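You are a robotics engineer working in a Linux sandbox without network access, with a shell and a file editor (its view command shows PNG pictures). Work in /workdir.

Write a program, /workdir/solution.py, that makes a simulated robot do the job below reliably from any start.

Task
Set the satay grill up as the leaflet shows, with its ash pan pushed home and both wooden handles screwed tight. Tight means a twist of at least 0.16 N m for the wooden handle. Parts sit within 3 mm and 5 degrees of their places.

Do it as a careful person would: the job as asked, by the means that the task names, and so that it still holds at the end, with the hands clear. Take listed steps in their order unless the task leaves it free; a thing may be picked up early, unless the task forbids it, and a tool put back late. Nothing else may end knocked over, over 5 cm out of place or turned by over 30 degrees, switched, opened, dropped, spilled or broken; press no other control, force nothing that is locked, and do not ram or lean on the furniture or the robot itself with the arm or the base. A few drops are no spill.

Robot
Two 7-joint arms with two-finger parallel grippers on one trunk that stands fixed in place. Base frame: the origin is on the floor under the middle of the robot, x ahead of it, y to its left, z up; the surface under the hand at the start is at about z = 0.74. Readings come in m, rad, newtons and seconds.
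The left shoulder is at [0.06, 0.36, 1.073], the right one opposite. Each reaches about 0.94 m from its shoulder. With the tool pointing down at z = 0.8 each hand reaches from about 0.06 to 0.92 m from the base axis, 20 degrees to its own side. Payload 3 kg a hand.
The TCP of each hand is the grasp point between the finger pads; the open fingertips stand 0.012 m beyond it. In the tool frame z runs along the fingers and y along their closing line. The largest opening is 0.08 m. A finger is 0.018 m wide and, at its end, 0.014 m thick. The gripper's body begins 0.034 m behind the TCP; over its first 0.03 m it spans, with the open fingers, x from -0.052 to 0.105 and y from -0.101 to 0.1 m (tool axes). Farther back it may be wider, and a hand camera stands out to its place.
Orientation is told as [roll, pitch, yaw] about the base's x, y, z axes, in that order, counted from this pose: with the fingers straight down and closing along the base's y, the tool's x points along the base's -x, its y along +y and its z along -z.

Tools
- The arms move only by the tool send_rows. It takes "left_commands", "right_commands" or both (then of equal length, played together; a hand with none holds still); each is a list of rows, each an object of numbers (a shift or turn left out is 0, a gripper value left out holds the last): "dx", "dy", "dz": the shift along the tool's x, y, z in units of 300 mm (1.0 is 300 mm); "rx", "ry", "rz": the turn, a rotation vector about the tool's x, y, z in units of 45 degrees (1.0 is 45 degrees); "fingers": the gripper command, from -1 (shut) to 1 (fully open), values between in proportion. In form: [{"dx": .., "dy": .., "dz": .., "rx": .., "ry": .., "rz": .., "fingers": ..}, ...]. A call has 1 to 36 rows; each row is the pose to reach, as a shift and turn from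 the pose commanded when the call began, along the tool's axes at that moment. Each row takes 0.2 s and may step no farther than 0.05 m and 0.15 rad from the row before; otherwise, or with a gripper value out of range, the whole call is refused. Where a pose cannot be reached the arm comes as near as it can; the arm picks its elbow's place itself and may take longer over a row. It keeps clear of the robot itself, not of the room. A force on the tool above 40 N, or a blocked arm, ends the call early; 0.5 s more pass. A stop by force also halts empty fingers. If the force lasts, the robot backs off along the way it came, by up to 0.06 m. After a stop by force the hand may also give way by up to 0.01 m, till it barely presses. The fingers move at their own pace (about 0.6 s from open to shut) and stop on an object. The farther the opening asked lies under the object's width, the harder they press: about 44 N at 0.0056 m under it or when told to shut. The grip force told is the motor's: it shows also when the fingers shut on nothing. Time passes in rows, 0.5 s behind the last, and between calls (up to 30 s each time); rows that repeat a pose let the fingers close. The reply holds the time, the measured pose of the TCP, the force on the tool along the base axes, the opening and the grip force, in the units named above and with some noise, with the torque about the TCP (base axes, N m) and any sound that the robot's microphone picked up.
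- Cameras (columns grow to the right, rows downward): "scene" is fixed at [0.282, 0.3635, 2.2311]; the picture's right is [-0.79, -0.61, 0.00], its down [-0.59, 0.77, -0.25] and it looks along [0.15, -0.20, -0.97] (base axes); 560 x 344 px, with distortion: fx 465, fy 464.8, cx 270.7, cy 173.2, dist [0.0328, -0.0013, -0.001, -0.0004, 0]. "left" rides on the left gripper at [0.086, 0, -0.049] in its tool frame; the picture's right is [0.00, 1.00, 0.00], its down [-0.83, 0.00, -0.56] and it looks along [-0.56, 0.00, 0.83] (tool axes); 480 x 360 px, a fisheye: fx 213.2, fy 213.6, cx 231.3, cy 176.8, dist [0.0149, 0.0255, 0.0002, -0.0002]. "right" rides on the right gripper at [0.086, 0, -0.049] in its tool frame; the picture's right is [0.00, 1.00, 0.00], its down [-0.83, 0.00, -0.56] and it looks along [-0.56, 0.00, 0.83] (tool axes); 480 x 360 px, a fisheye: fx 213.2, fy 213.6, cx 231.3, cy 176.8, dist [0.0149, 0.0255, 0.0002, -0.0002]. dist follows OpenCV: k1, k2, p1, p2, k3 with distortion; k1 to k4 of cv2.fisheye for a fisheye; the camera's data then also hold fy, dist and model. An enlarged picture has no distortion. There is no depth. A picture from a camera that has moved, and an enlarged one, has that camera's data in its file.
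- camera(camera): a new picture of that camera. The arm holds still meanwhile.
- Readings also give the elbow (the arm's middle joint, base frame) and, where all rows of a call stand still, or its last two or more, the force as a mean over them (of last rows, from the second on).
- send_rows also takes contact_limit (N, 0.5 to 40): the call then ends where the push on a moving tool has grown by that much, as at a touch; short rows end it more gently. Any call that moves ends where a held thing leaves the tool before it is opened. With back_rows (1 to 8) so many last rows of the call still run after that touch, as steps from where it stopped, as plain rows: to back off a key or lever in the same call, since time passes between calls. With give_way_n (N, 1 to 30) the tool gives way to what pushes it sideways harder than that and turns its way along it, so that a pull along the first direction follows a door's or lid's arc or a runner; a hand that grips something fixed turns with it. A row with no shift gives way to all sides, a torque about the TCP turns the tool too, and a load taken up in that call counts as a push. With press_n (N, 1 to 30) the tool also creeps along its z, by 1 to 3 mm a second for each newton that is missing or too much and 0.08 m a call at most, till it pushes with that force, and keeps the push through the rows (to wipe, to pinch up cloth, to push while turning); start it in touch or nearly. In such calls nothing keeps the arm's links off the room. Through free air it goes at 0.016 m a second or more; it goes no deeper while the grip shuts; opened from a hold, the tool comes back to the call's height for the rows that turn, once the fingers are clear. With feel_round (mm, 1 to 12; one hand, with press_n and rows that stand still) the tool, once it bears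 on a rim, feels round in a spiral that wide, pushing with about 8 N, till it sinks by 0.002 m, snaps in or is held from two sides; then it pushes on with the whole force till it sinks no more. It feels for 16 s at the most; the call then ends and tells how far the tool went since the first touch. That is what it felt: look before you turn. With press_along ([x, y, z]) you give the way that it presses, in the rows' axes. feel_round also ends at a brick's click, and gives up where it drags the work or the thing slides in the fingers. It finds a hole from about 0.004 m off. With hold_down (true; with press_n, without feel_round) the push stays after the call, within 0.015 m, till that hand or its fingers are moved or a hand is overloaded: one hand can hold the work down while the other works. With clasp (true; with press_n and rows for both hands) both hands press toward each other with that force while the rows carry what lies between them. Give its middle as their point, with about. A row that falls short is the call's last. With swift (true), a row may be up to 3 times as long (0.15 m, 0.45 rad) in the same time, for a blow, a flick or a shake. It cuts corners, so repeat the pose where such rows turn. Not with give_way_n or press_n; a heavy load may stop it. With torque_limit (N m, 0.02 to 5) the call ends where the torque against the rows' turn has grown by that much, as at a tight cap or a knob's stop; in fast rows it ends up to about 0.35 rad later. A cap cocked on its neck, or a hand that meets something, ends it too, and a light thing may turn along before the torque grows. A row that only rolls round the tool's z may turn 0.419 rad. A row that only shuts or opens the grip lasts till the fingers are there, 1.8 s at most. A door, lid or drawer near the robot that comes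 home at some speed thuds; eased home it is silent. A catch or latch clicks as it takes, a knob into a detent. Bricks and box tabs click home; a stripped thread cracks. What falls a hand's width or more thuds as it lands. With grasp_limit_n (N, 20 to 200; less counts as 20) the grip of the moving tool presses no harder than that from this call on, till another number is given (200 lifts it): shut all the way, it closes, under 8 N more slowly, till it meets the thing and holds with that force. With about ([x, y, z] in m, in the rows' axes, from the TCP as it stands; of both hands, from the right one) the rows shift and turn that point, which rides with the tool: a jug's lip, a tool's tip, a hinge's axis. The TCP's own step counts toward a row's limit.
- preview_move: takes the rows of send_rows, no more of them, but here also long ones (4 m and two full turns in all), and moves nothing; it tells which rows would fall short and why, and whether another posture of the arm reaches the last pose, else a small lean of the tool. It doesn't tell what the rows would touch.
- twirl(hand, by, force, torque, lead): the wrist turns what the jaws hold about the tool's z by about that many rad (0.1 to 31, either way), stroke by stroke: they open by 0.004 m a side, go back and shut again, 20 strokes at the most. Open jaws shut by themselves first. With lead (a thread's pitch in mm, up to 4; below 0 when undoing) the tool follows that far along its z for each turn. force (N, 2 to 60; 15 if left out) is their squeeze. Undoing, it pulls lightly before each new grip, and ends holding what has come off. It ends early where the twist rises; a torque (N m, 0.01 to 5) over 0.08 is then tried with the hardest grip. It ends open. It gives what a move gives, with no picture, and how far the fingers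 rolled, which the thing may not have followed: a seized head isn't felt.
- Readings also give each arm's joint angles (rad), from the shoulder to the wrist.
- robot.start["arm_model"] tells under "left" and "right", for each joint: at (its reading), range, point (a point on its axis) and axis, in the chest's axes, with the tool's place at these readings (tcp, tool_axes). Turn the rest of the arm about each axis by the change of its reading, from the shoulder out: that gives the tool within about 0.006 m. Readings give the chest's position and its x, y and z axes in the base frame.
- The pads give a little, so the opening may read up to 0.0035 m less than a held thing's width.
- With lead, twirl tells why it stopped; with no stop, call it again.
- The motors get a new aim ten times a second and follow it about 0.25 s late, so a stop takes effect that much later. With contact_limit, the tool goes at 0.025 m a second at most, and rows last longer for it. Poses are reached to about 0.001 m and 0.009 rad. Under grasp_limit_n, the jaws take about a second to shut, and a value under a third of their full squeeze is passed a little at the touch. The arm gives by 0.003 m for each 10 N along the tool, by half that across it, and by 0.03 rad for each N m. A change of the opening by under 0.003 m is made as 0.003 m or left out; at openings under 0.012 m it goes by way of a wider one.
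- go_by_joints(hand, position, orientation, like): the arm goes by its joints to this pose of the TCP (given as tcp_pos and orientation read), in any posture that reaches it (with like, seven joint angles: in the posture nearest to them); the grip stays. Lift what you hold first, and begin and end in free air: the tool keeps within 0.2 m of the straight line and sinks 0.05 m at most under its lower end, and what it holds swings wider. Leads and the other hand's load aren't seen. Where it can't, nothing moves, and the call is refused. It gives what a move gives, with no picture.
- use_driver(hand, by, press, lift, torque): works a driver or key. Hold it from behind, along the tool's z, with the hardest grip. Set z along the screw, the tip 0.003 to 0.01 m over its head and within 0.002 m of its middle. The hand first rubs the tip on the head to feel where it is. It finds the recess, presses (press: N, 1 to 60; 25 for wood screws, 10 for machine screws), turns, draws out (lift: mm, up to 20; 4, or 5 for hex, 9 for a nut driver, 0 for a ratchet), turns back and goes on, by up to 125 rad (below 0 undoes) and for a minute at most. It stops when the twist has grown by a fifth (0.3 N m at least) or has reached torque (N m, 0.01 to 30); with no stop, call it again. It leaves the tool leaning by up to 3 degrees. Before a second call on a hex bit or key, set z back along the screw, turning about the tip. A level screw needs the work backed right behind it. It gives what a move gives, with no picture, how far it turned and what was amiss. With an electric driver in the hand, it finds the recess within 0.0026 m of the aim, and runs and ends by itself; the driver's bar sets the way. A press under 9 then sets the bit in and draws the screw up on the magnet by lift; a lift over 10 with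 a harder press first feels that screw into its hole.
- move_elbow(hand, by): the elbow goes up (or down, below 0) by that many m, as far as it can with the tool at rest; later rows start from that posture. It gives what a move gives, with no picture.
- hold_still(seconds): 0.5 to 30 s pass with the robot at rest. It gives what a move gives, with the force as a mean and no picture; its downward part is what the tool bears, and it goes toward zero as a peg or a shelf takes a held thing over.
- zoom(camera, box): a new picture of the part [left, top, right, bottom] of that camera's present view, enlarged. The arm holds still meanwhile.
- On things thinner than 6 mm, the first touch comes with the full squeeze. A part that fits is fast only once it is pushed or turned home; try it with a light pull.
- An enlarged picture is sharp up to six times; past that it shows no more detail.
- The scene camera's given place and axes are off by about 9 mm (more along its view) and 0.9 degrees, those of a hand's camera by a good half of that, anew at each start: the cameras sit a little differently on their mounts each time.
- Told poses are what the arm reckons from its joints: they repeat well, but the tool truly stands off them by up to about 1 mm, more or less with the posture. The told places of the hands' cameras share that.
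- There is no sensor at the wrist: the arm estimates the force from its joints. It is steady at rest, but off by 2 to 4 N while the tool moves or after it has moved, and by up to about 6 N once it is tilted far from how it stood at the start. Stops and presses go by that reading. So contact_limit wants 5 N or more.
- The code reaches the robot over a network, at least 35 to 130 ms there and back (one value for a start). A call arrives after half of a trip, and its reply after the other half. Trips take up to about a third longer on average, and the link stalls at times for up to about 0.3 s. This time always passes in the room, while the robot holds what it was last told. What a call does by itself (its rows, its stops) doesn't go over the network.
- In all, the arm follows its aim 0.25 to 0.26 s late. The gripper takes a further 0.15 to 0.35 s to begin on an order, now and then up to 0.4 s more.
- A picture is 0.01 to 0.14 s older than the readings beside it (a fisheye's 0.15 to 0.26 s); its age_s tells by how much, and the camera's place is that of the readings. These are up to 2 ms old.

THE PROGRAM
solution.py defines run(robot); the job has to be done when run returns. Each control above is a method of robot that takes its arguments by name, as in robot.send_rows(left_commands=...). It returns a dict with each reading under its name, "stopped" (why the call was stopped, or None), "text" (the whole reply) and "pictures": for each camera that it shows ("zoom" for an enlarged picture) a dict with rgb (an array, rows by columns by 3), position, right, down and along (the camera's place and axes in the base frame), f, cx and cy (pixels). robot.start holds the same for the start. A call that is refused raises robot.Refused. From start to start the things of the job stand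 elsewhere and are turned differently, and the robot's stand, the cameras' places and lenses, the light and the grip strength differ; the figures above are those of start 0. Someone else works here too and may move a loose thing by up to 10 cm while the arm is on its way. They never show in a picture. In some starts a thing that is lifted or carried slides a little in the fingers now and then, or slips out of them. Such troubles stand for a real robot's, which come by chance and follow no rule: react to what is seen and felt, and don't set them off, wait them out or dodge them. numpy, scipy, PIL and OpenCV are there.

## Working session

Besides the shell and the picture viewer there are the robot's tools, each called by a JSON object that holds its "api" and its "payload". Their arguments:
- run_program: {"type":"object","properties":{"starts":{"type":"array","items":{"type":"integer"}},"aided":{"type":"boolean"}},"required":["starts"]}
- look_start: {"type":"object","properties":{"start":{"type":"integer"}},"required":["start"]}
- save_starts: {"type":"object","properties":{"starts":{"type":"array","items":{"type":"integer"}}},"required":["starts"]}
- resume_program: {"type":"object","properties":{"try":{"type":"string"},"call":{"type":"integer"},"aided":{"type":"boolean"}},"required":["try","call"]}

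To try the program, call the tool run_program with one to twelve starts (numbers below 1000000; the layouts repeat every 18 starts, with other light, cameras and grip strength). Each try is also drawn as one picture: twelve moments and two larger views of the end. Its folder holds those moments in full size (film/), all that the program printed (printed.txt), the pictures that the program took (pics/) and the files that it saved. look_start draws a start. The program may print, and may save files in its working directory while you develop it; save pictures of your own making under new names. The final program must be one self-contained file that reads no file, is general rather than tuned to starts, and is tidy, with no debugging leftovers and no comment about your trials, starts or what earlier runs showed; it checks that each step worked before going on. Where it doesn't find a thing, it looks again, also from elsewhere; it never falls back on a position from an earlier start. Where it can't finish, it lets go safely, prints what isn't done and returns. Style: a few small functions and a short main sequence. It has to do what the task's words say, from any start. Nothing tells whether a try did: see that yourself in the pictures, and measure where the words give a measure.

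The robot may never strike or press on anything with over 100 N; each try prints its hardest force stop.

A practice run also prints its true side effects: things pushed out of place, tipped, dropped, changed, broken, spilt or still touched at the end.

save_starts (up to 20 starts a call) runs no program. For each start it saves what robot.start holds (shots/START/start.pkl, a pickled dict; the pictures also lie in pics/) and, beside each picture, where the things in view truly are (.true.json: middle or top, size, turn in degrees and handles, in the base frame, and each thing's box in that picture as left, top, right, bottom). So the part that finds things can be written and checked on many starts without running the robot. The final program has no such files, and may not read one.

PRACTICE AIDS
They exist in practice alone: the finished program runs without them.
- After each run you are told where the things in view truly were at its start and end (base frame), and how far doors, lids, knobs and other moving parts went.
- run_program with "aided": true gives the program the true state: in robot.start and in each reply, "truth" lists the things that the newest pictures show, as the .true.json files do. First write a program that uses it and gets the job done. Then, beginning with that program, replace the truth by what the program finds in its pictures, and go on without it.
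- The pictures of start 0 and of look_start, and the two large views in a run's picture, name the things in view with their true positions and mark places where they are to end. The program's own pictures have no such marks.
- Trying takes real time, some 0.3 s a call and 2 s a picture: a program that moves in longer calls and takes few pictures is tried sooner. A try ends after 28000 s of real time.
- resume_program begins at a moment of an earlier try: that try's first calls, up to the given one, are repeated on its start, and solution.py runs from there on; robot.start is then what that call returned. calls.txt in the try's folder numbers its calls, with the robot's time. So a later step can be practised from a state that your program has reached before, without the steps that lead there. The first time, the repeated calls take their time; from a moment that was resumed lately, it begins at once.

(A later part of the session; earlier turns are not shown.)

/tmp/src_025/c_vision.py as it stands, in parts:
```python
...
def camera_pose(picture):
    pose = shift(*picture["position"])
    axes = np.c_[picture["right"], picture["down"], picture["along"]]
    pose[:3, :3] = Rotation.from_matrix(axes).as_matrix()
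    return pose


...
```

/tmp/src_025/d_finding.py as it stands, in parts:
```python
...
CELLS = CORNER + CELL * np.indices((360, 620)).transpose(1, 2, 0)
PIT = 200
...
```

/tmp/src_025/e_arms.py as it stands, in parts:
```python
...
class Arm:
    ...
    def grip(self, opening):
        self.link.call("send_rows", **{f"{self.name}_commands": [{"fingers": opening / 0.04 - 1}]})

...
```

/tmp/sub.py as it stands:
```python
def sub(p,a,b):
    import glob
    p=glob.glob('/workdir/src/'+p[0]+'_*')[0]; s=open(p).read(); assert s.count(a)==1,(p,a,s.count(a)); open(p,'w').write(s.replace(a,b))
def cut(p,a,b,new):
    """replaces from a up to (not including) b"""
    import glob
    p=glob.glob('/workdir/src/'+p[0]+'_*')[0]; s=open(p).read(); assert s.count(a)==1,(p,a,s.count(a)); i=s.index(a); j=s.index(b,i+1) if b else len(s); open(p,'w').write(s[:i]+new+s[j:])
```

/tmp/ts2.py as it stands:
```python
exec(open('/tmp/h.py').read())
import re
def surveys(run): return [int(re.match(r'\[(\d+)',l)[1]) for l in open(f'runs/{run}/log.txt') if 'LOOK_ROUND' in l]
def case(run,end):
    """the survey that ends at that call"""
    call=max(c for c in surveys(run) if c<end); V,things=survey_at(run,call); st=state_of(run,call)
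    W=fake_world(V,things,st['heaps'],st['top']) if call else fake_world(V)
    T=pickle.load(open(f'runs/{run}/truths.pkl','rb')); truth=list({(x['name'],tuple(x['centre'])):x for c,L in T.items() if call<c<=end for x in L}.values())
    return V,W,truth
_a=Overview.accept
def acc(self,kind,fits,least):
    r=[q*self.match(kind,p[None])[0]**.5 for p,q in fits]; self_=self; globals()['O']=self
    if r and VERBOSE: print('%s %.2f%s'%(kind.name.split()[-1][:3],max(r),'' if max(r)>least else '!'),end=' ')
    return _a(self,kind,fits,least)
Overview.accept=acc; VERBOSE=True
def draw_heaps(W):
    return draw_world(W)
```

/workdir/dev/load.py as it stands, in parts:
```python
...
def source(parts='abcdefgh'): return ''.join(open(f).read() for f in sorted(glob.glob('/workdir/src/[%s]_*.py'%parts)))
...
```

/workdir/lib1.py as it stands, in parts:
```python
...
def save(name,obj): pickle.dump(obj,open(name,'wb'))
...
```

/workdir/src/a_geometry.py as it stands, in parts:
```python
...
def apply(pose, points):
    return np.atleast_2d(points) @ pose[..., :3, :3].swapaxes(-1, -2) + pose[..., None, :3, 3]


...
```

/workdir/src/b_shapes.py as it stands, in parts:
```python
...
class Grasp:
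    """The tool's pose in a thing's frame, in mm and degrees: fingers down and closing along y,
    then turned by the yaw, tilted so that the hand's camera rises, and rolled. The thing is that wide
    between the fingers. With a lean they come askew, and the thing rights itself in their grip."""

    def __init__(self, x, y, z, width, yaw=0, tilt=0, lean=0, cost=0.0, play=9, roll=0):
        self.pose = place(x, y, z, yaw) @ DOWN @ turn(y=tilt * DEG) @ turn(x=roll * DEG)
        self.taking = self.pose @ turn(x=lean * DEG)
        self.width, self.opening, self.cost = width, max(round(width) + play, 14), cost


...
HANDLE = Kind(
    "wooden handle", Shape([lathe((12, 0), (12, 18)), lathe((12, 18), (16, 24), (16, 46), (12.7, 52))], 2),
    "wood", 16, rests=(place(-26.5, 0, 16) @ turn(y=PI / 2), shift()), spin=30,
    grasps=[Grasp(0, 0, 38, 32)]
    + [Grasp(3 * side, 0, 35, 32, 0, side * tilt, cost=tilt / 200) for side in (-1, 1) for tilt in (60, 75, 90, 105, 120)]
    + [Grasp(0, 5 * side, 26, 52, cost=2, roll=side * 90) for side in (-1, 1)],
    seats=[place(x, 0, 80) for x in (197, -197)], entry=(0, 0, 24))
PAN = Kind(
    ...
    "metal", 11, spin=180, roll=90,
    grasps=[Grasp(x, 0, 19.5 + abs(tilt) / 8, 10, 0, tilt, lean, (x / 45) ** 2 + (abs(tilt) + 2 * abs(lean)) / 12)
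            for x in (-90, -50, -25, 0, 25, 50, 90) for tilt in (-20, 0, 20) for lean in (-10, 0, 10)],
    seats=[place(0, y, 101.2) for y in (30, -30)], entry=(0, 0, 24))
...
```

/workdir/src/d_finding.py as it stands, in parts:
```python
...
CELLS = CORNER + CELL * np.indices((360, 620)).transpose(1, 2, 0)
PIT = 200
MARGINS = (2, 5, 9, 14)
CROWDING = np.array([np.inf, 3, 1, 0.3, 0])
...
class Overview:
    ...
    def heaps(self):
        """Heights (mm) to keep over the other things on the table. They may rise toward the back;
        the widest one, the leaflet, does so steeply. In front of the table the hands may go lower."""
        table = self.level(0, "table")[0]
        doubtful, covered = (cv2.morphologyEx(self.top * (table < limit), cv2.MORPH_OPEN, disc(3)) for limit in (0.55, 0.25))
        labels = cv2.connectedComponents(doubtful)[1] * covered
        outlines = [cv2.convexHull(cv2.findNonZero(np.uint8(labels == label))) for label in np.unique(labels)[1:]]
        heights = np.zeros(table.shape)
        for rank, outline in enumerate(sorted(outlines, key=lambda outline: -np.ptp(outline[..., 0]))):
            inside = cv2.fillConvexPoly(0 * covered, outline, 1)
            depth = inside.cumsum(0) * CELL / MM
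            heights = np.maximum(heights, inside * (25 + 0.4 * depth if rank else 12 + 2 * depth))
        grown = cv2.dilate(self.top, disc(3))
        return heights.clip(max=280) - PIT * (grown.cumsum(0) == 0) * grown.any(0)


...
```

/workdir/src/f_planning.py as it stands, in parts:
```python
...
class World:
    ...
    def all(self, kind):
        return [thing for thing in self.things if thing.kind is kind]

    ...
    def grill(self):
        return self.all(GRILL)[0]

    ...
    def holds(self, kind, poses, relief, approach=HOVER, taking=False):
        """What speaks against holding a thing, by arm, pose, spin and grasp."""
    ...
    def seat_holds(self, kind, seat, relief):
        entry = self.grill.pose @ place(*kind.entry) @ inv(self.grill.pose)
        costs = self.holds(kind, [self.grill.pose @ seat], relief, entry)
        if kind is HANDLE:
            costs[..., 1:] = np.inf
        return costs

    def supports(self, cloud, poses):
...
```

```bash
cd /workdir; cut -c1-260 runs/026_start89/log.txt; for s in 47 36 52 46; do echo == $s; grep -v "fit refit " runs/027_start$s/log.txt | cut -c1-230 | tail -n +4; done
```

```text
[0 0s] START 00:41:17 vm 2 /workdir/runs/026_start89
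[637 0s] LOOK_ROUND
[643 1544s]    move_elbow {'hand': 'left', 'by': 0.2}  left hand out of reach, approached as far as the arm can: row 1 [([0.8, 0.0, 0.5], 0.0799)]
[649 1560s]    move_elbow {'hand': 'left', 'by': 0.2}  left hand out of reach, approached as far as the arm can: row 1 [([0.1, -0.6, -1.0], 0.0799)]
[652 1567s]    move_elbow {'hand': 'left', 'by': 0.2}  left hand out of reach, approached as far as the arm can: row 1 [([1.2, 0.2, -0.9], 0.0799)]
[662 1591s]    move_elbow {'hand': 'right', 'by': 0.2}  right hand out of reach, approached as far as the arm can: row 1 [([-2.5, 0.6, 0.0], 0.0799)]
[669 1604s] TAKE_STOCK
[669 1604s]   anywhere wind shield at [0.759, 0.301, 0.744] in grill [-86.0, 94.0, 4.0] err [-0.6, -0.4, 1.6] tilt 90/89.6 yaw -89.0/90.7
[669 1604s]   found grill grate* pan* log* handle* handle* log* bar* bar* pot* lid* block shield [[0.1, -2.7, -11.0, 0.5, 0.1, 0.6], [-4.2, -0.7, -14.6, -0.5, 0.0, -0.1]] cpu 40
[669 1604s] INSTALL wooden handle
[669 1604s] INSTALL ash pan
[669 1604s] INSTALL fire grate
[669 1604s] INSTALL charcoal log
[669 1604s] CARRY_GRILL
[675 1646s]    fit refit grill q 0.79 chg [-0.3, 0.4, 0.0, 0.0, 0.0, -0.0] err [-0.4, 0.9, 0.0] tilt 0/0.0 yaw -90.0/-90.1
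[689 1672s]    fit refit grill q 0.74 chg [1.0, -0.6, 0.0, 0.0, 0.0, 0.1] err [-0.0, 0.3, 0.0] tilt 0/0.0 yaw -80.0/-79.9
[689 1672s] INSTALL skewer bar
[689 1672s] INSTALL wind shield
[689 1672s] SLIDE wind shield left
[694 1686s]    fit refit wind shield q 0.77 chg [-0.6, -0.8, -0.0, 0.0, 0.0, -0.9] err [-1.2, -1.2, 1.6] tilt 90/89.6 yaw -89.0/89.8
[698 1696s]    fit refit wind shield q 0.97 chg [7.2, -7.1, 0.0, 0.0, -0.0, 8.2] err [0.2, 1.0, -0.2] tilt 90/90.0 yaw -143.0/37.3
[698 1696s] SLIDE wind shield left
[701 1701s]    fit refit wind shield q 0.84 chg [0.1, -0.6, 0.0, -0.0, 0.0, 0.1] err [0.3, 0.5, -0.2] tilt 90/90.0 yaw -143.0/37.3
[705 1713s]    fit refit wind shield q 0.88 chg [3.6, -0.9, 0.0, 0.0, 0.0, 5.0] err [0.1, -0.2, -0.2] tilt 90/90.0 yaw 155.0/-24.9
[705 1713s] SLIDE wind shield left
[708 1717s]    fit refit wind shield q 0.91 chg [0.3, -0.2, 0.0, -0.0, -0.0, 0.0] err [0.4, -0.4, -0.2] tilt 90/90.0 yaw 155.0/-24.9
[709 1722s]    send_rows {'contact_limit': 10} stopped in row 17 (left hand): the force on the tool changed by as much as was asked; the   [([-0.1, -1.1, -0.5], 0.0799)]
[712 1728s]    fit refit wind shield q 0.83 chg [0.9, 0.8, 0.0, 0.0, 0.0, -3.3] err [0.3, -0.0, -0.2] tilt 90/90.0 yaw -153.0/26.7
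[712 1728s] PICK wind shield left grasp [0] from [0.373, 0.447, 0.742] to [0.555, 0.194, 0.816] seat dq [[-1.0, 0.9], [0.9, -0.8]]
[714 1737s]    send_rows {}  left hand out of reach, approached as far as the arm can: row 33 (row 33: the arm would meet the robot's body; short by 0.015 m and 0.0 rad) / [[-1.936, 0.85, 0.344, 2.522, 0.696, 1.257, -1.504], [0.298, -0.244, -0.843, 2.354, 0.19
[714 1737s] TROUBLE in pick the left hand did not get where it was sent (None)
[714 1737s] TROUBLE in install the left hand did not get where it was sent (None)
[714 1737s] LET_GO
[718 1744s] LOOK_ROUND
[722 1758s]    move_elbow {'hand': 'left', 'by': 0.2}  left hand out of reach, approached as far as the arm can: row 1 [([0.4, 0.2, -0.8], 0.0795)]
[728 1774s]    move_elbow {'hand': 'left', 'by': 0.2}  left hand out of reach, approached as far as the arm can: row 1 [([-0.7, 0.8, -0.9], 0.0795)]
[748 1820s] TAKE_STOCK
[748 1820s]   found grill grate* pan* log* handle* handle* log* bar* bar* pot* lid* shield block [[0.1, -2.7, -11.0, 0.5, 0.1, 0.6], [-4.2, -0.7, -14.6, -0.5, 0.0, -0.1]] cpu 19
[748 1820s] INSTALL wooden handle
[748 1820s] INSTALL ash pan
[748 1820s] INSTALL fire grate
[748 1820s] INSTALL charcoal log
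[748 1820s] INSTALL skewer bar
[748 1820s] INSTALL wind shield
[748 1820s] PICK wind shield left grasp [1] from [0.372, 0.447, 0.742] to [0.555, 0.194, 0.816] seat dq [[0.4, -0.4], [0.1, -0.0]]
[751 1851s]    fit refit wind shield q 0.71 chg [0.6, 0.6, 0.0, -0.0, 0.0, -0.1] err [-0.7, -0.0, -0.2] tilt 90/90.0 yaw -153.0/26.3
[755 1855s]    fit refit wind shield q 0.81 chg [0.8, 0.6, 0.0, -0.0, -0.0, 0.0] err [0.2, 0.5, -0.2] tilt 90/90.0 yaw -153.0/26.3
[756 1857s]    send_rows {'contact_limit': 10}  left hand out of reach, approached as far as the arm can: row 7 (row 7: the arm would meet the robot's body; short by 0.007 m and 0.0 rad) / [[-0.75, 0.916, -0.347, 2.342, 1.028, 1.761, -1.787], [-0.532, -0.166, 
[757 1858s]    send_rows {'contact_limit': 10}  left hand out of reach, approached as far as the arm can: row 1 (row 1: the arm would meet the robot's body; short by 0.004 m and 0.0 rad) / [[-0.75, 0.916, -0.347, 2.342, 1.028, 1.761, -1.787], [-0.532, -0.166, 
[757 1858s] TROUBLE in pick the hand met something on its way to the wind shield
[757 1858s] TROUBLE in install the hand met something on its way to the wind shield
[757 1858s] LET_GO
[761 1866s] Traceback (most recent call last):
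  File "solution.py", line 1780, in run
    return set_up(world)
  File "solution.py", line 1772, in set_up
    install(world, kind)
    ~~~~~~~^^^^^^^^^^^^^
  File "solution.py", line 1860, in g
    try: r = f(*a, **k)
             ~^^^^^^^^^
  File "solution.py", line 1746, in install
    perform(world, move)
    ~~~~~~~^^^^^^^^^^^^^
  File "solution.py", line 1727, in perform
    pick(world, move)
    ~~~~^^^^^^^^^^^^^
  File "solution.py", line 1860, in g
    try: r = f(*a, **k)
             ~^^^^^^^^^
  File "solution.py", line 1568, in pick
    raise Trouble(f"the hand met something on its way to the {thing.kind.name}")
<run_path>.Trouble: the hand met something on its way to the wind shield

During handling of the above exception, another exception occurred:

Traceback (most recent call last):
  File "solution.py", line 1878, in run
    try: _run(robot)
         ~~~~^^^^^^^
  File "solution.py", line 1783, in run
    let_go(world)
    ~~~~~~^^^^^^^
  File "solution.py", line 1893, in let_go
    if _state['n'] >= 2: raise RuntimeError('enough')
                         ^^^^^^^^^^^^^^^^^^^^^^^^^^^^
RuntimeError: enough

[761 1866s] END 00:58:03 cpu 75
== 47
[29 72s] TAKE_STOCK
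[29 72s]   found grill grate pan log log pot lid handle handle bar bar block shield [[-1.2, 3.3, -7.7, -0.1, 0.4, -0.0], [-2.3, 4.5, -2.7, -0.2, 0.4, -0.2]] cpu 54
[29 72s] PICK wooden handle right grasp [1] from [0.842, -0.145, 0.756] to [0.527, -0.463, 0.756] spot dq [[0.5, -0.5], [0.0, -0.0]]
[39 117s]    fit refit_load wooden handle q 0.71 chg [0.1, -0.0, -0.8, -0.0, 0.0, 0.0] err [0.4, -0.2, 0.8] tilt 90/90.0 yaw -87.0/60.0
[39 117s]    fit wide wooden handle q 0.86 chg [1.8, 1.0, -2.0, -0.0, -0.0, -0.0] err [-1.5, -1.4, 1.0] tilt 90/90.0 yaw -87.0/60.0
[39 117s] PUT_ASIDE
[41 122s]    fit refit_load wooden handle q 0.80 chg [-0.0, 1.0, 0.7, -0.1, -0.0, 0.0] err [-1.1, -0.8, 1.8] tilt 91/90.2 yaw 119.0/120.2
[41 122s]    fit wide wooden handle q 0.90 chg [-0.7, 1.3, 1.1, -0.2, -0.6, 0.0] err [-1.4, -0.7, 1.0] tilt 91/90.3 yaw 119.0/120.2
[46 129s] PICK wooden handle right grasp [0] from [0.801, -0.328, 0.756] to [0.573, -0.337, 0.756] spot dq [[0.5, -0.5], [0.7, -0.8]]
[57 145s]    fit refit_load wooden handle q 0.94 chg [0.7, 0.4, -0.8, -0.0, 0.1, 0.0] err [0.2, -1.1, 0.1] tilt 90/90.1 yaw -174.0/65.4
[57 145s]    fit wide wooden handle q 0.97 chg [1.2, 0.4, -1.1, -0.0, -1.1, 0.0] err [0.0, -1.5, 0.2] tilt 90/90.1 yaw -174.0/65.4
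[57 145s] PUT_ASIDE
[59 151s]    move_elbow {'hand': 'right', 'by': 0.2}  right hand out of reach, approached as far as the arm can: row 1 [([-0.2, 0.3, -0.9], 0.0525)]
[60 151s]    fit refit_load wooden handle q 0.71 chg [0.4, 0.6, 0.1, 0.0, -0.0, -0.0] err [0.0, -0.4, 0.8] tilt 91/89.9 yaw 120.0/119.8
[60 151s]    fit wide wooden handle q 0.99 chg [-0.7, 1.3, 0.8, -0.0, -0.1, -0.0] err [-0.9, -0.3, -0.3] tilt 91/89.9 yaw 120.0/119.8
[67 159s] PICK skewer bar right grasp [4] from [0.685, -0.226, 0.74] to [0.7, -0.5, 0.74] spot dq [[0.5, -0.5], [0.4, -0.5]]
[76 175s]    fit refit_load skewer bar q 0.95 chg [-0.3, -0.1, -0.5, -0.0, 0.5, 0.0] err [0.4, -0.4, 0.5] tilt 1/0.5 yaw 0.0/-0.1
[76 175s]    fit wide skewer bar q 0.94 chg [-0.1, -0.2, -0.9, -0.0, 0.6, 0.0] err [0.2, -0.5, 0.8] tilt 1/0.6 yaw 0.0/-0.1
[76 175s] PUT_ASIDE
[78 178s]    fit refit_load skewer bar q 0.90 chg [-0.3, 0.1, -0.0, -0.0, -0.3, -0.0] err [0.9, -0.2, 1.4] tilt 1/0.4 yaw 0.0/-0.1
[78 178s]    fit wide skewer bar q 0.86 chg [-0.5, 0.1, -0.3, -0.0, -0.9, 0.0] err [1.2, -0.2, 2.8] tilt 1/1.1 yaw 0.0/-0.1
[85 191s] END 01:13:49 cpu 58
== 36
[29 73s] TAKE_STOCK
[29 73s]   found grill grate pan log log pot lid handle handle bar bar block shield [[0.2, -0.8, 1.5, -0.1, 0.1, 0.2], [-1.1, 3.3, 5.5, -0.5, 0.7, 0.2]] cpu 52
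[29 73s] PICK wooden handle right grasp [1] from [0.64, -0.341, 0.756] to [0.477, -0.413, 0.756] spot dq [[0.4, -0.4], [0.1, -0.0]]
[40 119s]    fit refit_load wooden handle q 0.85 chg [0.8, 0.8, -0.0, -0.0, 0.0, 0.0] err [-1.7, 0.2, 0.2] tilt 90/90.1 yaw 26.0/115.7
[40 119s]    fit wide wooden handle q 0.93 chg [1.3, 1.1, -0.4, -0.1, 0.2, -0.0] err [-1.9, -0.2, 0.8] tilt 90/90.2 yaw 26.0/115.7
[40 119s] PUT_ASIDE
[42 122s]    fit refit_load wooden handle q 0.92 chg [-0.3, 0.2, 0.1, -0.0, -0.0, -0.0] err [-2.2, 0.1, 0.4] tilt 90/90.2 yaw -39.0/120.1
[42 122s]    fit wide wooden handle q 0.92 chg [-0.3, 0.2, 0.2, -0.1, -0.4, -0.0] err [-2.2, 0.1, 0.4] tilt 90/90.2 yaw -39.0/120.1
[48 129s] PICK wooden handle right grasp [1] from [0.624, -0.425, 0.756] to [0.487, -0.477, 0.756] spot dq [[0.4, -0.4], [-0.1, 0.0]]
[59 144s]    fit refit_load wooden handle q 0.93 chg [0.2, 0.8, -0.6, 0.0, -0.0, -0.0] err [-2.1, -0.4, 0.6] tilt 90/90.2 yaw -151.0/116.3
[59 144s]    fit wide wooden handle q 0.93 chg [0.4, 0.9, -0.8, 0.1, -0.6, -0.0] err [-2.1, -0.6, 0.8] tilt 90/90.2 yaw -151.0/116.3
[59 144s] PUT_ASIDE
[61 152s]    move_elbow {'hand': 'right', 'by': 0.2}  right hand out of reach, approached as far as the arm can: row 1 [([-1.6, 1.0, -1.8], 0.0528)]
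[62 152s]    fit refit_load wooden handle q 0.93 chg [0.9, 0.3, -0.0, 0.0, 0.0, -0.0] err [-0.9, 1.2, 0.4] tilt 90/90.0 yaw -151.0/29.7
[62 152s]    fit wide wooden handle q 0.89 chg [1.5, 0.0, -0.4, 0.1, 0.5, -0.0] err [-1.4, 0.7, 0.4] tilt 90/90.0 yaw -151.0/29.8
[69 160s] NO MOVE skewer bar
[71 165s] END 01:11:21 cpu 56
== 52
[29 73s] TAKE_STOCK
[29 73s]   found grill grate pan log log pot lid handle handle bar bar block shield [[2.5, -1.7, -5.8, -0.2, 0.1, 0.1], [-0.0, 3.7, -1.8, -0.7, 0.0, -0.4]] cpu 53
[29 73s] NO MOVE wooden handle
[29 73s] PICK wooden handle right grasp [0] from [0.587, -0.37, 0.756] to [0.427, -0.387, 0.756] spot dq [[0.3, -0.3], [0.0, -0.0]]
[40 119s]    fit refit_load wooden handle q 0.92 chg [-0.2, -0.2, -0.5, 0.0, 0.0, -0.0] err [0.4, -0.7, 0.1] tilt 90/89.7 yaw -81.0/2.5
[40 119s]    fit wide wooden handle q 0.92 chg [-0.0, -0.2, -0.6, 0.0, 0.1, -0.0] err [0.2, -0.7, 0.2] tilt 90/89.7 yaw -81.0/2.5
[40 119s] PUT_ASIDE
[41 121s]    send_rows {} stopped in row 6 (right hand): the held thing left the tool; the commanded pose is now the  [([-0.5, 0.8, 1.6], 0.0)]
[41 121s] TROUBLE in put_aside the right hand did not get where it was sent (stopped in row 6 (right hand): the held thing left the tool; the commanded pose is now the measured one)
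[41 121s] LET_GO
[45 127s] LOOK_ROUND
[54 153s]    move_elbow {'hand': 'left', 'by': 0.2}  left hand out of reach, approached as far as the arm can: row 1 [([0.4, -1.3, -0.5], 0.0802)]
[68 187s]    move_elbow {'hand': 'right', 'by': 0.2}  right hand out of reach, approached as far as the arm can: row 1 [([0.1, -0.8, 0.0], 0.0802)]
[75 200s] TAKE_STOCK
[75 200s]   found grill grate pan log log pot lid handle handle bar bar block shield [[2.5, -1.7, -5.8, -0.2, 0.1, 0.1], [-0.0, 3.7, -1.8, -0.7, 0.0, -0.4]] cpu 40
[75 200s] NO MOVE wooden handle
[75 200s] PICK wooden handle right grasp [0] from [0.577, -0.372, 0.756] to [0.427, -0.387, 0.756] spot dq [[0.2, -0.2], [0.7, -0.7]]
[86 246s]    fit refit_load wooden handle q 0.92 chg [0.3, -0.3, -0.9, -0.0, 0.0, 0.0] err [0.1, -1.2, 0.8] tilt 90/90.3 yaw 177.0/-3.5
[86 246s]    fit wide wooden handle q 0.89 chg [0.9, -0.2, -1.3, -0.0, -0.3, 0.0] err [-0.4, -1.0, 1.2] tilt 90/90.2 yaw 177.0/-3.5
[86 246s] PUT_ASIDE
[88 252s]    fit refit_load wooden handle q 0.99 chg [1.5, 0.7, 0.6, -0.0, 0.1, -0.0] err [1.0, 0.9, 0.4] tilt 90/90.2 yaw -120.0/-119.8
[88 252s]    fit wide wooden handle q 0.97 chg [1.8, 0.7, 0.4, -0.1, 0.2, -0.0] err [1.2, 1.0, 0.7] tilt 90/90.1 yaw -120.0/-119.8
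[95 261s] PICK skewer bar right grasp [13] from [0.587, -0.235, 0.74] to [0.4, -0.4, 0.74] spot dq [[0.2, -0.2], [0.3, -0.2]]
[107 285s]    fit refit_load skewer bar q 0.91 chg [-0.1, 0.0, 0.1, 0.0, -0.6, -0.2] err [1.4, 0.2, -1.3] tilt 0/0.8 yaw 0.0/180.0
[107 285s]    fit wide skewer bar q 0.95 chg [0.6, 0.0, 0.8, 0.0, -1.6, -0.2] err [1.9, 0.3, -3.4] tilt 0/1.7 yaw 0.0/-180.0
[107 285s] PUT_ASIDE
[109 290s]    fit refit_load skewer bar q 0.76 chg [0.1, -1.0, 0.4, 0.0, 0.0, 0.0] err [1.2, -1.8, -1.6] tilt 0/0.1 yaw -90.0/90.5
[109 290s]    fit wide skewer bar q 0.76 chg [-0.0, -1.0, 0.9, 0.1, -0.2, -0.0] err [1.2, -1.6, -2.4] tilt 0/0.4 yaw -90.0/90.5
[118 305s] END 01:18:36 cpu 99
== 46
[29 74s] TAKE_STOCK
[29 74s]   found grill grate pan log log pot lid handle handle bar bar block shield [[3.5, -1.4, -2.3, -0.6, 0.1, 0.1], [-5.6, 1.9, -14.2, 0.0, 0.6, -0.2]] cpu 52
[29 74s] PICK wooden handle right grasp [1] from [0.818, -0.411, 0.756] to [0.577, -0.463, 0.756] spot dq [[0.5, -0.5], [-0.0, 0.1]]
[40 121s]    fit refit_load wooden handle q 0.79 chg [-0.4, 0.2, -1.1, 0.0, -0.0, -0.0] err [0.4, -0.9, -0.0] tilt 89/89.7 yaw -121.0/147.3
[40 121s]    fit wide wooden handle q 0.86 chg [1.2, 0.6, -2.3, 0.0, -0.2, -0.0] err [0.9, -1.7, 1.7] tilt 89/89.7 yaw -121.0/147.3
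[40 121s] PUT_ASIDE
[42 124s]    fit refit_load wooden handle q 0.88 chg [0.0, -0.3, 0.1, 0.0, -0.0, -0.1] err [0.1, -2.3, 1.6] tilt 90/90.0 yaw -146.0/120.3
[42 124s]    fit wide wooden handle q 0.94 chg [-1.1, 0.3, 0.9, 0.1, -0.3, -0.0] err [-0.6, -2.1, 0.4] tilt 90/89.9 yaw -146.0/120.2
[49 133s] PICK wooden handle right grasp [1] from [0.694, -0.311, 0.756] to [0.574, -0.5, 0.756] spot dq [[0.5, -0.5], [0.2, -0.3]]
[59 149s]    fit refit_load wooden handle q 1.00 chg [-0.2, 0.3, -0.3, 0.0, 0.0, 0.0] err [0.3, 0.6, 0.0] tilt 90/90.2 yaw 72.0/7.0
[59 149s]    fit wide wooden handle q 1.00 chg [-0.2, 0.4, -0.4, 0.0, 0.7, 0.0] err [0.3, 0.7, 0.1] tilt 90/90.1 yaw 72.0/7.0
[59 149s] PUT_ASIDE
[61 154s]    fit refit_load wooden handle q 0.94 chg [1.8, 0.4, 0.4, 0.0, 0.1, -0.0] err [-0.3, -0.9, -0.1] tilt 90/90.0 yaw 172.0/90.0
[61 154s]    fit wide wooden handle q 0.90 chg [2.3, 0.3, -0.0, 0.1, 0.4, -0.0] err [-0.2, -1.5, 0.3] tilt 90/89.9 yaw 172.0/90.0
[68 164s] PICK skewer bar right grasp [13] from [0.763, -0.218, 0.74] to [0.55, -0.4, 0.74] spot dq [[0.5, -0.5], [-0.1, 0.1]]
[77 179s]    fit refit_load skewer bar q 0.81 chg [0.1, 1.5, 0.1, -0.1, 0.1, 0.2] err [1.4, -2.1, -0.1] tilt 0/0.4 yaw 3.0/-177.2
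[77 179s]    fit wide skewer bar q 0.95 chg [1.4, 1.7, 2.7, -0.3, -3.0, 0.2] err [1.9, -2.3, -7.6] tilt 0/3.3 yaw 3.0/-177.2
[77 179s] PUT_ASIDE
[79 184s]    fit refit_load skewer bar q 0.77 chg [0.1, -0.9, 0.5, 0.0, -0.1, -0.4] err [-0.2, -3.5, 4.9] tilt 5/0.3 yaw -89.0/90.8
[79 184s]    fit wide skewer bar q 0.99 chg [-3.8, -0.8, 2.9, 0.1, -8.9, -0.2] err [-0.5, 3.4, -11.5] tilt 5/9.0 yaw -89.0/90.6
[88 198s] END 01:13:08 cpu 56
```

View /workdir/runs/026_start89/film.png

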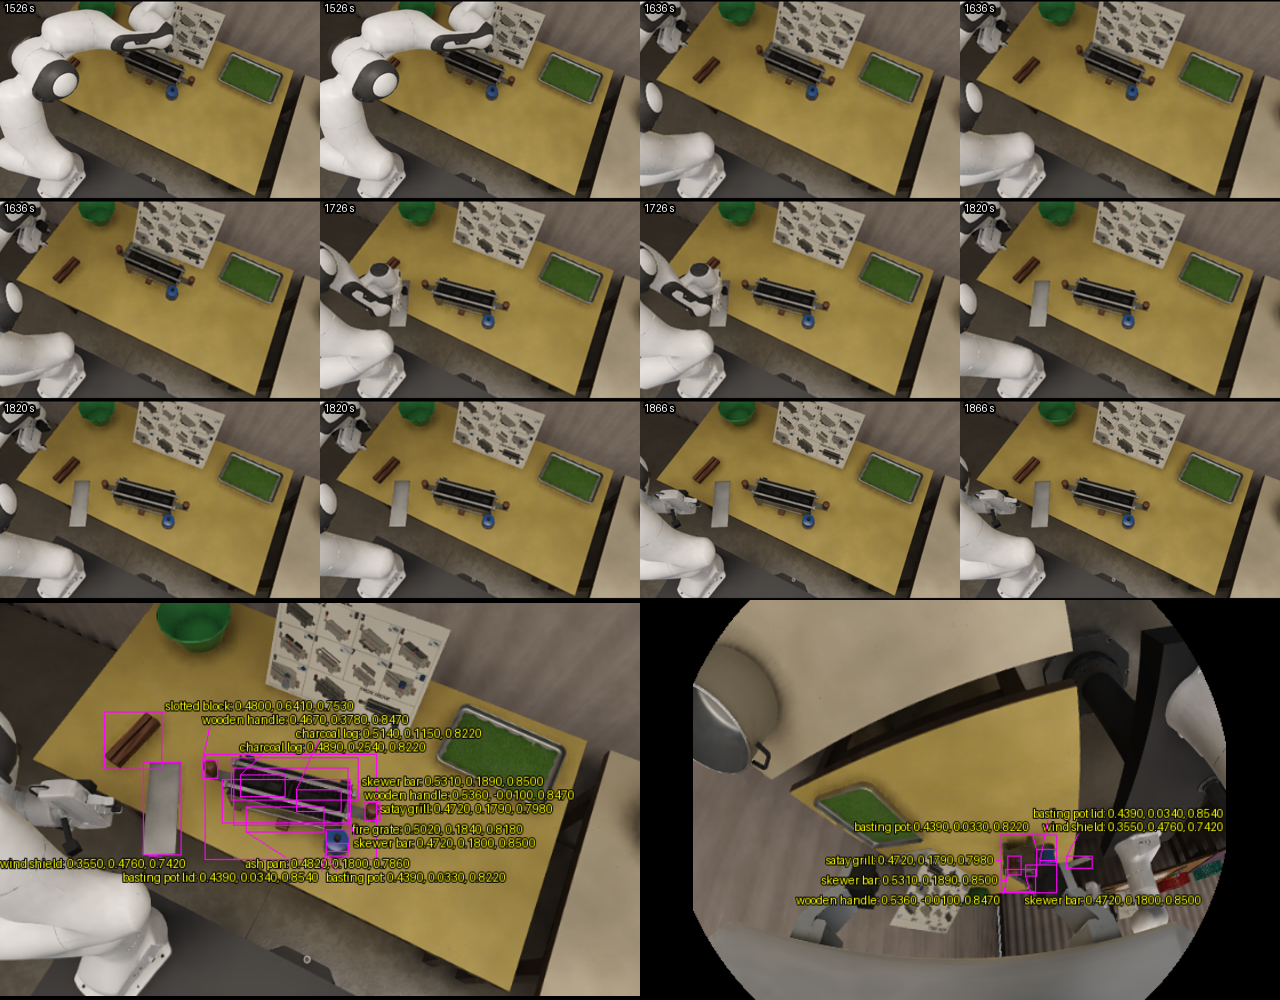

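```bash
cd /workdir && ls runs/026_start89/film runs/026_start89/pics | head -40; grep -n "row 7\|row 33" runs/026_start89/log.txt | cut -c1-420; cat > /tmp/v4.py <<'EOF'
exec(open('/workdir/dev/load.py').read()); exec(source('abcdefg'))
import json
for s in (17,0):
    d=pickle.load(open(f'/workdir/shots/{s}/start.pkl','rb')); p=d['pictures']['scene']; im=cv2.resize(p['rgb'],None,fx=2,fy=2,interpolation=cv2.INTER_CUBIC); im=(255*(im/255.)**0.55).astype(np.uint8)
    C=camera_pose(p)
    def px(P):
        q=apply(inv(C),np.array(P,float)); return ((q[:,:2]/q[:,2:]*p['f']+(p['cx'],p['cy']))*2).astype(np.int32)
    for x,c in ((0.1,(255,0,0)),(0.2,(0,255,0)),(0.3,(0,255,255))):
        for y in np.arange(-0.8,0.81,0.1): cv2.circle(im,tuple(map(int,px([(x,y,0.74)])[0])),2 if abs(y)>0.01 else 5,c,-1)
    Image.fromarray(im).save(f'/workdir/pics/stand{s}.png')
Image.fromarray(np.vstack([np.array(Image.open(f'/workdir/pics/stand{s}.png')) for s in (17,0)])).save('/workdir/pics/stand.png')
EOF
python /tmp/v4.py
```

```text
runs/026_start89/film:
00_1526s.png
01_1526s.png
02_1636s.png
03_1636s.png
04_1636s.png
05_1726s.png
06_1726s.png
07_1820s.png
08_1820s.png
09_1820s.png
10_1866s.png
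11_1866s.png

runs/026_start89/pics:
691_left.json
691_left.png
692_right.json
692_right.png
696_left.json
696_left.png
699_left.json
699_left.png
702_left.json
702_left.png
705_left.json
705_left.png
708_left.json
708_left.png
710_left.json
710_left.png
712_right.json
712_right.png
714_right.json
714_right.png
718_right.json
718_right.png
720_right.json
720_right.png
722_right.json
30:[714 1737s]    send_rows {}  left hand out of reach, approached as far as the arm can: row 33 (row 33: the arm would meet the robot's body; short by 0.015 m and 0.0 rad) / [[-1.936, 0.85, 0.344, 2.522, 0.696, 1.257, -1.504], [0.298, -0.244, -0.843, 2.354, 0.199, 0.998, -1.791]] [([-2.0, 0.7, 5.2], 0.0139)]
48:[756 1857s]    send_rows {'contact_limit': 10}  left hand out of reach, approached as far as the arm can: row 7 (row 7: the arm would meet the robot's body; short by 0.007 m and 0.0 rad) / [[-0.75, 0.916, -0.347, 2.342, 1.028, 1.761, -1.787], [-0.532, -0.166, -0.044, 2.347, 0.389, 1.049, -1.932]] [([-0.2, 2.1, 2.5], 0.0139)]
```

View /workdir/pics/stand.png

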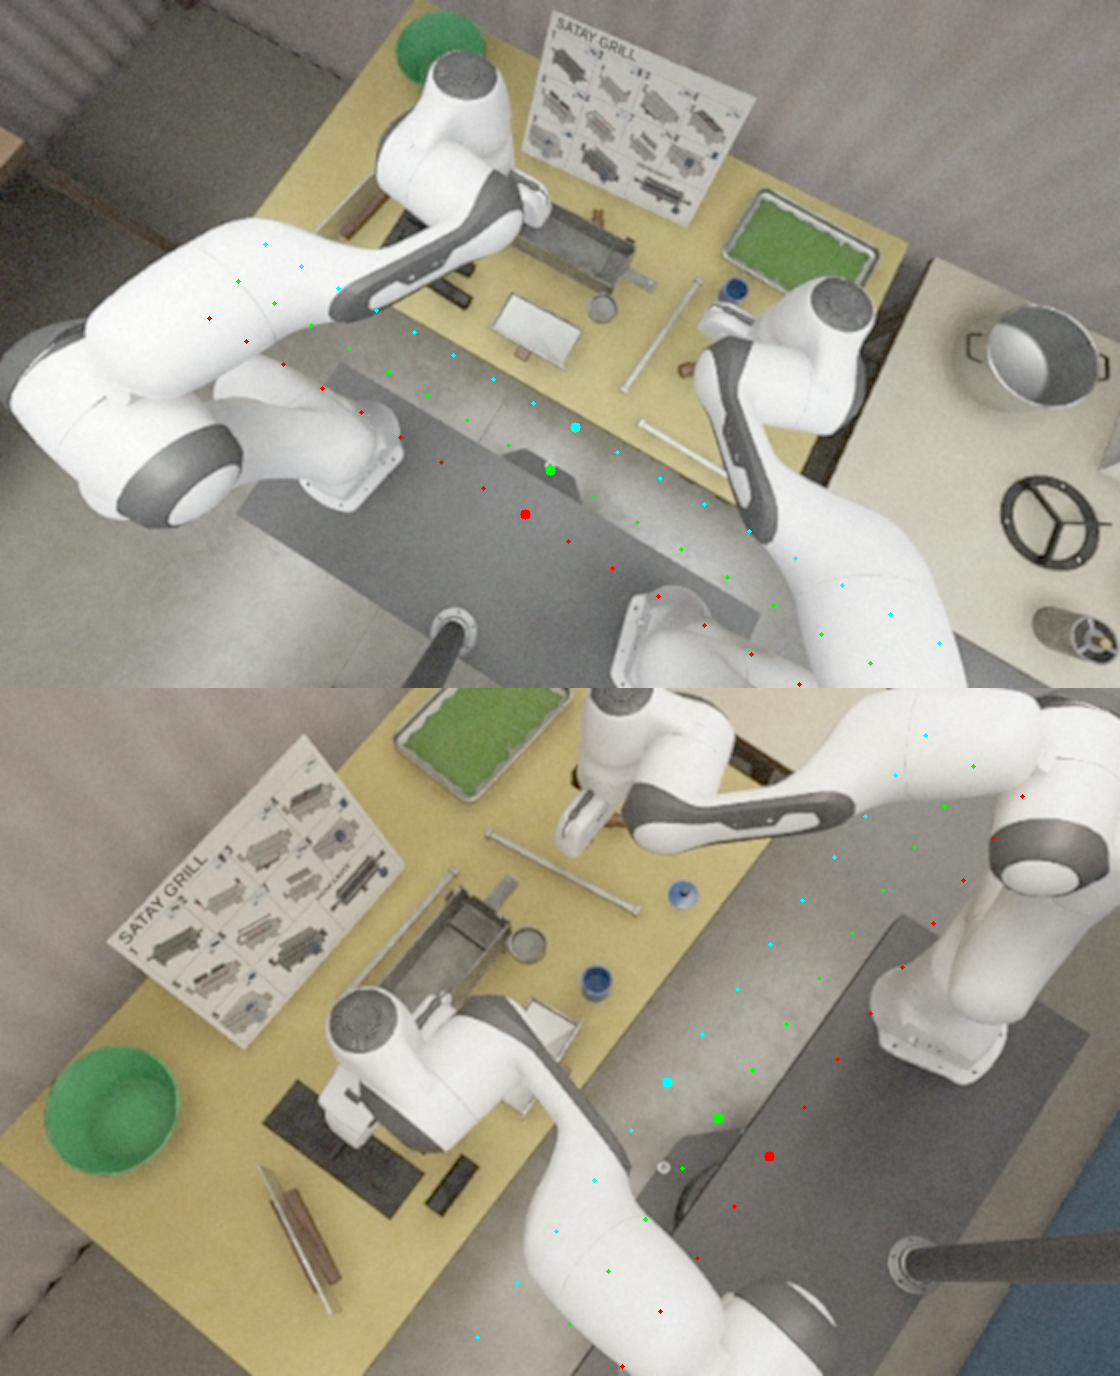

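```bash
cd /workdir && cat > /tmp/e3.py <<'EOF'
exec(open('/tmp/sub.py').read())
sub('b','''    between the fingers. With a lean they come askew, and the thing rights itself in their grip."""

    def __init__(self, x, y, z, width, yaw=0, tilt=0, lean=0, cost=0.0, play=9, roll=0):
''','''    between the fingers. With a lean they come askew, and the thing rights itself in their grip.
    A grasp that is not for fitting only serves to put the thing elsewhere."""

    def __init__(self, x, y, z, width, yaw=0, tilt=0, lean=0, cost=0.0, play=9, roll=0, fitting=True):
''')
sub('b','self.width, self.opening, self.cost = width, max(round(width) + play, 14), cost','self.width, self.opening, self.cost, self.fitting = width, max(round(width) + play, 14), cost, fitting')
sub('b','''    + [Grasp(3 * side, 0, 35, 32, 0, side * tilt, cost=tilt / 200) for side in (-1, 1) for tilt in (60, 75, 90, 105, 120)]
    + [Grasp(0, 5 * side, 26, 52, cost=2, roll=side * 90) for side in (-1, 1)],
''','''    + [Grasp(3 * side, 0, 35, 32, 0, side * tilt, cost=tilt / 200, fitting=False)
       for side in (-1, 1) for tilt in (60, 75, 90, 105, 120)]
    + [Grasp(0, 5 * side, 26, 52, cost=2, roll=side * 90, fitting=False) for side in (-1, 1)],
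''')
sub('b','''    grasps=[Grasp(x, 0, 19.5 + abs(tilt) / 8, 10, 0, tilt, lean, (x / 45) ** 2 + (abs(tilt) + 2 * abs(lean)) / 12)
            for x in (-90,''','''    grasps=[Grasp(x, 0, 19.5 + abs(tilt) / 8, 10, 0, tilt, lean, (x / 45) ** 2 + (abs(tilt) + 2 * abs(lean)) / 12,
                  fitting=abs(x) < 90)
            for x in (-90,''')
sub('f','''        costs = self.holds(kind, [self.grill.pose @ seat], relief, entry)
        if kind is HANDLE:
            costs[..., 1:] = np.inf
        return costs
''','''        costs = self.holds(kind, [self.grill.pose @ seat], relief, entry)
        return np.where([grasp.fitting for grasp in kind.grasps], costs, np.inf)
''')
sub('d','''        the widest one, the leaflet, does so steeply. In front of the table the hands may go lower."""''','''        the widest one, the leaflet, does so steeply. Between the table and the robot's stand the hands may go lower."""''')
sub('d','''        return heights.clip(max=280) - PIT * (grown.cumsum(0) == 0) * grown.any(0)''','''        return np.where(STAND, 100, heights.clip(max=280) - PIT * (grown.cumsum(0) == 0) * grown.any(0))''')
sub('d','PIT = 200\n','STAND = (abs(CELLS) < (0.2, 0.54)).all(-1)\nPIT = 200\n')
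EOF
python /tmp/e3.py; cat /tmp/u5.py /tmp/u6.py; sed -n 1,33p dev/load.py
```

```text
__name__='x'; exec(open('/tmp/u6.py').read())
def play(W,ims=None,kind=SHIELD):
  out=[]
  for k in range(6):
    if not W.free_seats(kind): break
    t0=time.time(); m=W.plan_move(kind)
    if m:
        out.append(f"move {m.thing.kind.name} {m.arm.name} {[i for i,x in enumerate(m.thing.kind.grasps) if x is m.grasp]} seat {m.seat is not None} tool {(m.start@m.grasp.pose)[:3,2]} {(m.start@m.grasp.pose)[:3,3]} {time.time()-t0:.0f}s"); m.thing.pose,m.thing.seat=m.end,m.seat
    else:
        sh=W.loose(SHIELD)[0]; st=plan_slide(W,sh); 
        if not st: out.append('none'); break
        a,T=st; out.append(f"slide {a.name} {T[0][:2,3]} {T[-1][:2,3]} z {T[0][:3,2]} turn {gap(T[0],T[-1])[1]/DEG:.0f} {time.time()-t0:.0f}s"); sh.pose=T[-1]@inv(T[0])@sh.pose
        if ims is not None: ims.append(draw_world(W))
  return out
if 1:
  ims=[]
  for run,end in [('023_start86',731),('023_start89',670)]:
    W=stock(run,end); ims.append(draw_world(W)); print(*play(W,ims),sep='\n')
  sheet(ims,'pics/u5.png',3,False)
  W=stock('023_start89',670); ims=[draw_world(W)]; t0=time.time(); car,hem=plan_grill(W); print(len(car),hem,time.time()-t0)
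  for c in car: print(c.path[-1][:3,3],yaw_of(c.path[-1])/DEG,[g.pose[:3,3] for g in c.grips]); W.put_grill(on_table(c.path[-1]))
  ims.append(draw_world(W)); print(*play(W,ims),sep='\n'); sheet(ims,'pics/u5.png',3,False)
exec(open('/tmp/ts2.py').read())
import os
def stock(run,end):
    f=f'/tmp/stock_{run}_{end}.pkl'; K={k.name:k for k in LEAFLET_ORDER+[GRILL,BLOCK]}
    if not os.path.exists(f):
        V,W,truth=case(run,end); take_stock(W,V)
        pickle.dump(([(t.kind.name,t.pose,None if t.seat is None else [i for i,s in enumerate(t.kind.seats) if s is t.seat][0]) for t in W.things],W.heaps,W.top),open(f,'wb'))
    T,h,top=pickle.load(open(f,'rb')); return fake_world(None,[Thing(K[n],p,None if k is None else K[n].seats[k]) for n,p,k in T],h,top)
if __name__=='__main__':
    W=stock('023_start86',731); sh=W.loose(SHIELD)[0]; a,T=plan_slide(W,sh); sh.pose=T[-1]@inv(T[0])@sh.pose; rel=W.relief(sh)
    st=W.holds(SHIELD,[sh.pose],rel,taking=True); en=W.seat_holds(SHIELD,SHIELD.seats[0],rel)
    print(sh.pose.round(3)); print(st.reshape(4,-1)); print(en.reshape(4,-1))
    W2=stock('023_start89',670); print(W2.loose(SHIELD)[0].pose.round(3))
    sheet([draw_world(W),draw_world(W2)],'pics/u5.png',2,False)
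import sys,pickle,time,glob; sys.path.insert(0,'/workdir')
def source(parts='abcdefgh'): return ''.join(open(f).read() for f in sorted(glob.glob('/workdir/src/[%s]_*.py'%parts)))
def survey(s): return pickle.load(open(f'/workdir/runs/012_start{s}/survey.pkl' if s<9 else f'/workdir/runs/013_start{s+18}/survey.pkl','rb'))
from PIL import Image
def sheet(ims,name,cols=3,rot=True):
    import numpy as np
    ims=[i[::-1,::-1] if rot else i for i in ims]
    h=max(i.shape[0] for i in ims); w=max(i.shape[1] for i in ims)
    ims=[np.pad(i,((0,h-i.shape[0]),(0,w-i.shape[1]),(0,0))) for i in ims]
    while len(ims)%cols: ims.append(np.zeros_like(ims[0]))
    Image.fromarray(np.vstack([np.hstack(ims[i:i+cols]) for i in range(0,len(ims),cols)])).save(name)
def true_pose(t):
    n=t['name'].split()[-1]; P=flat(*t['centre'][:2],t['foot_top_z'][0],t['yaw']*DEG)
    if n=='grill': return n,GRILL,P@shift(y=0.0295)
    if n=='pan': return n,PAN,P@shift(y=-0.033)
    if n=='handle': return n,HANDLE,(flat(*t['centre'],t['yaw']*DEG)@turn(y=-PI/2) if t['tilt']>45 else flat(*t['centre'],0))@shift(z=-0.0265)
    if n=='block': return n,BLOCK,P@turn(z=PI/2)
    S=dict(grate=GRATE,log=LOG,bar=BAR,shield=SHIELD,pot=POT,lid=LID).get(n)
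    return n,S,P
def all_truth(D):
    T={}
    for v in D:
        for t in v.get('truth') or []: T[(t['name'],tuple(t['centre']))]=t
    return [x for x in map(true_pose,T.values()) if x[1]]
class FakeArm:
    def __init__(s,name): import numpy as np; s.name=name; s.side=1 if name=='left' else -1; s.mount_error=np.eye(4); s.hand=hand_shape(80); s.table_tint=None; s.mount=shift(0.086,0,-0.049)@turn(y=-0.597)@turn(z=PI/2); s.pose=np.eye(4)
def views_of(s,tags=('park',0,1,2,3,4)):
    A={n:FakeArm(n) for n in('left','right')}; D=[v for v in survey(s) if v['tag'] in tags]
    return [View(v['pic'],A[v['hand']]) for v in D],list(A.values()),all_truth([v for v in survey(s) if v['tag']!='leaflet'])
def world_of(s):
    W=fake_world(); d=pickle.load(open(f'/workdir/dev/world{s}.pkl','rb'))
    K={k.name:k for k in LEAFLET_ORDER+[GRILL,BLOCK]}
    W.things=[Thing(K[n],p) for n,p in d['things']]; W.heaps=d['heaps']; W.top=d['top']; return W
```

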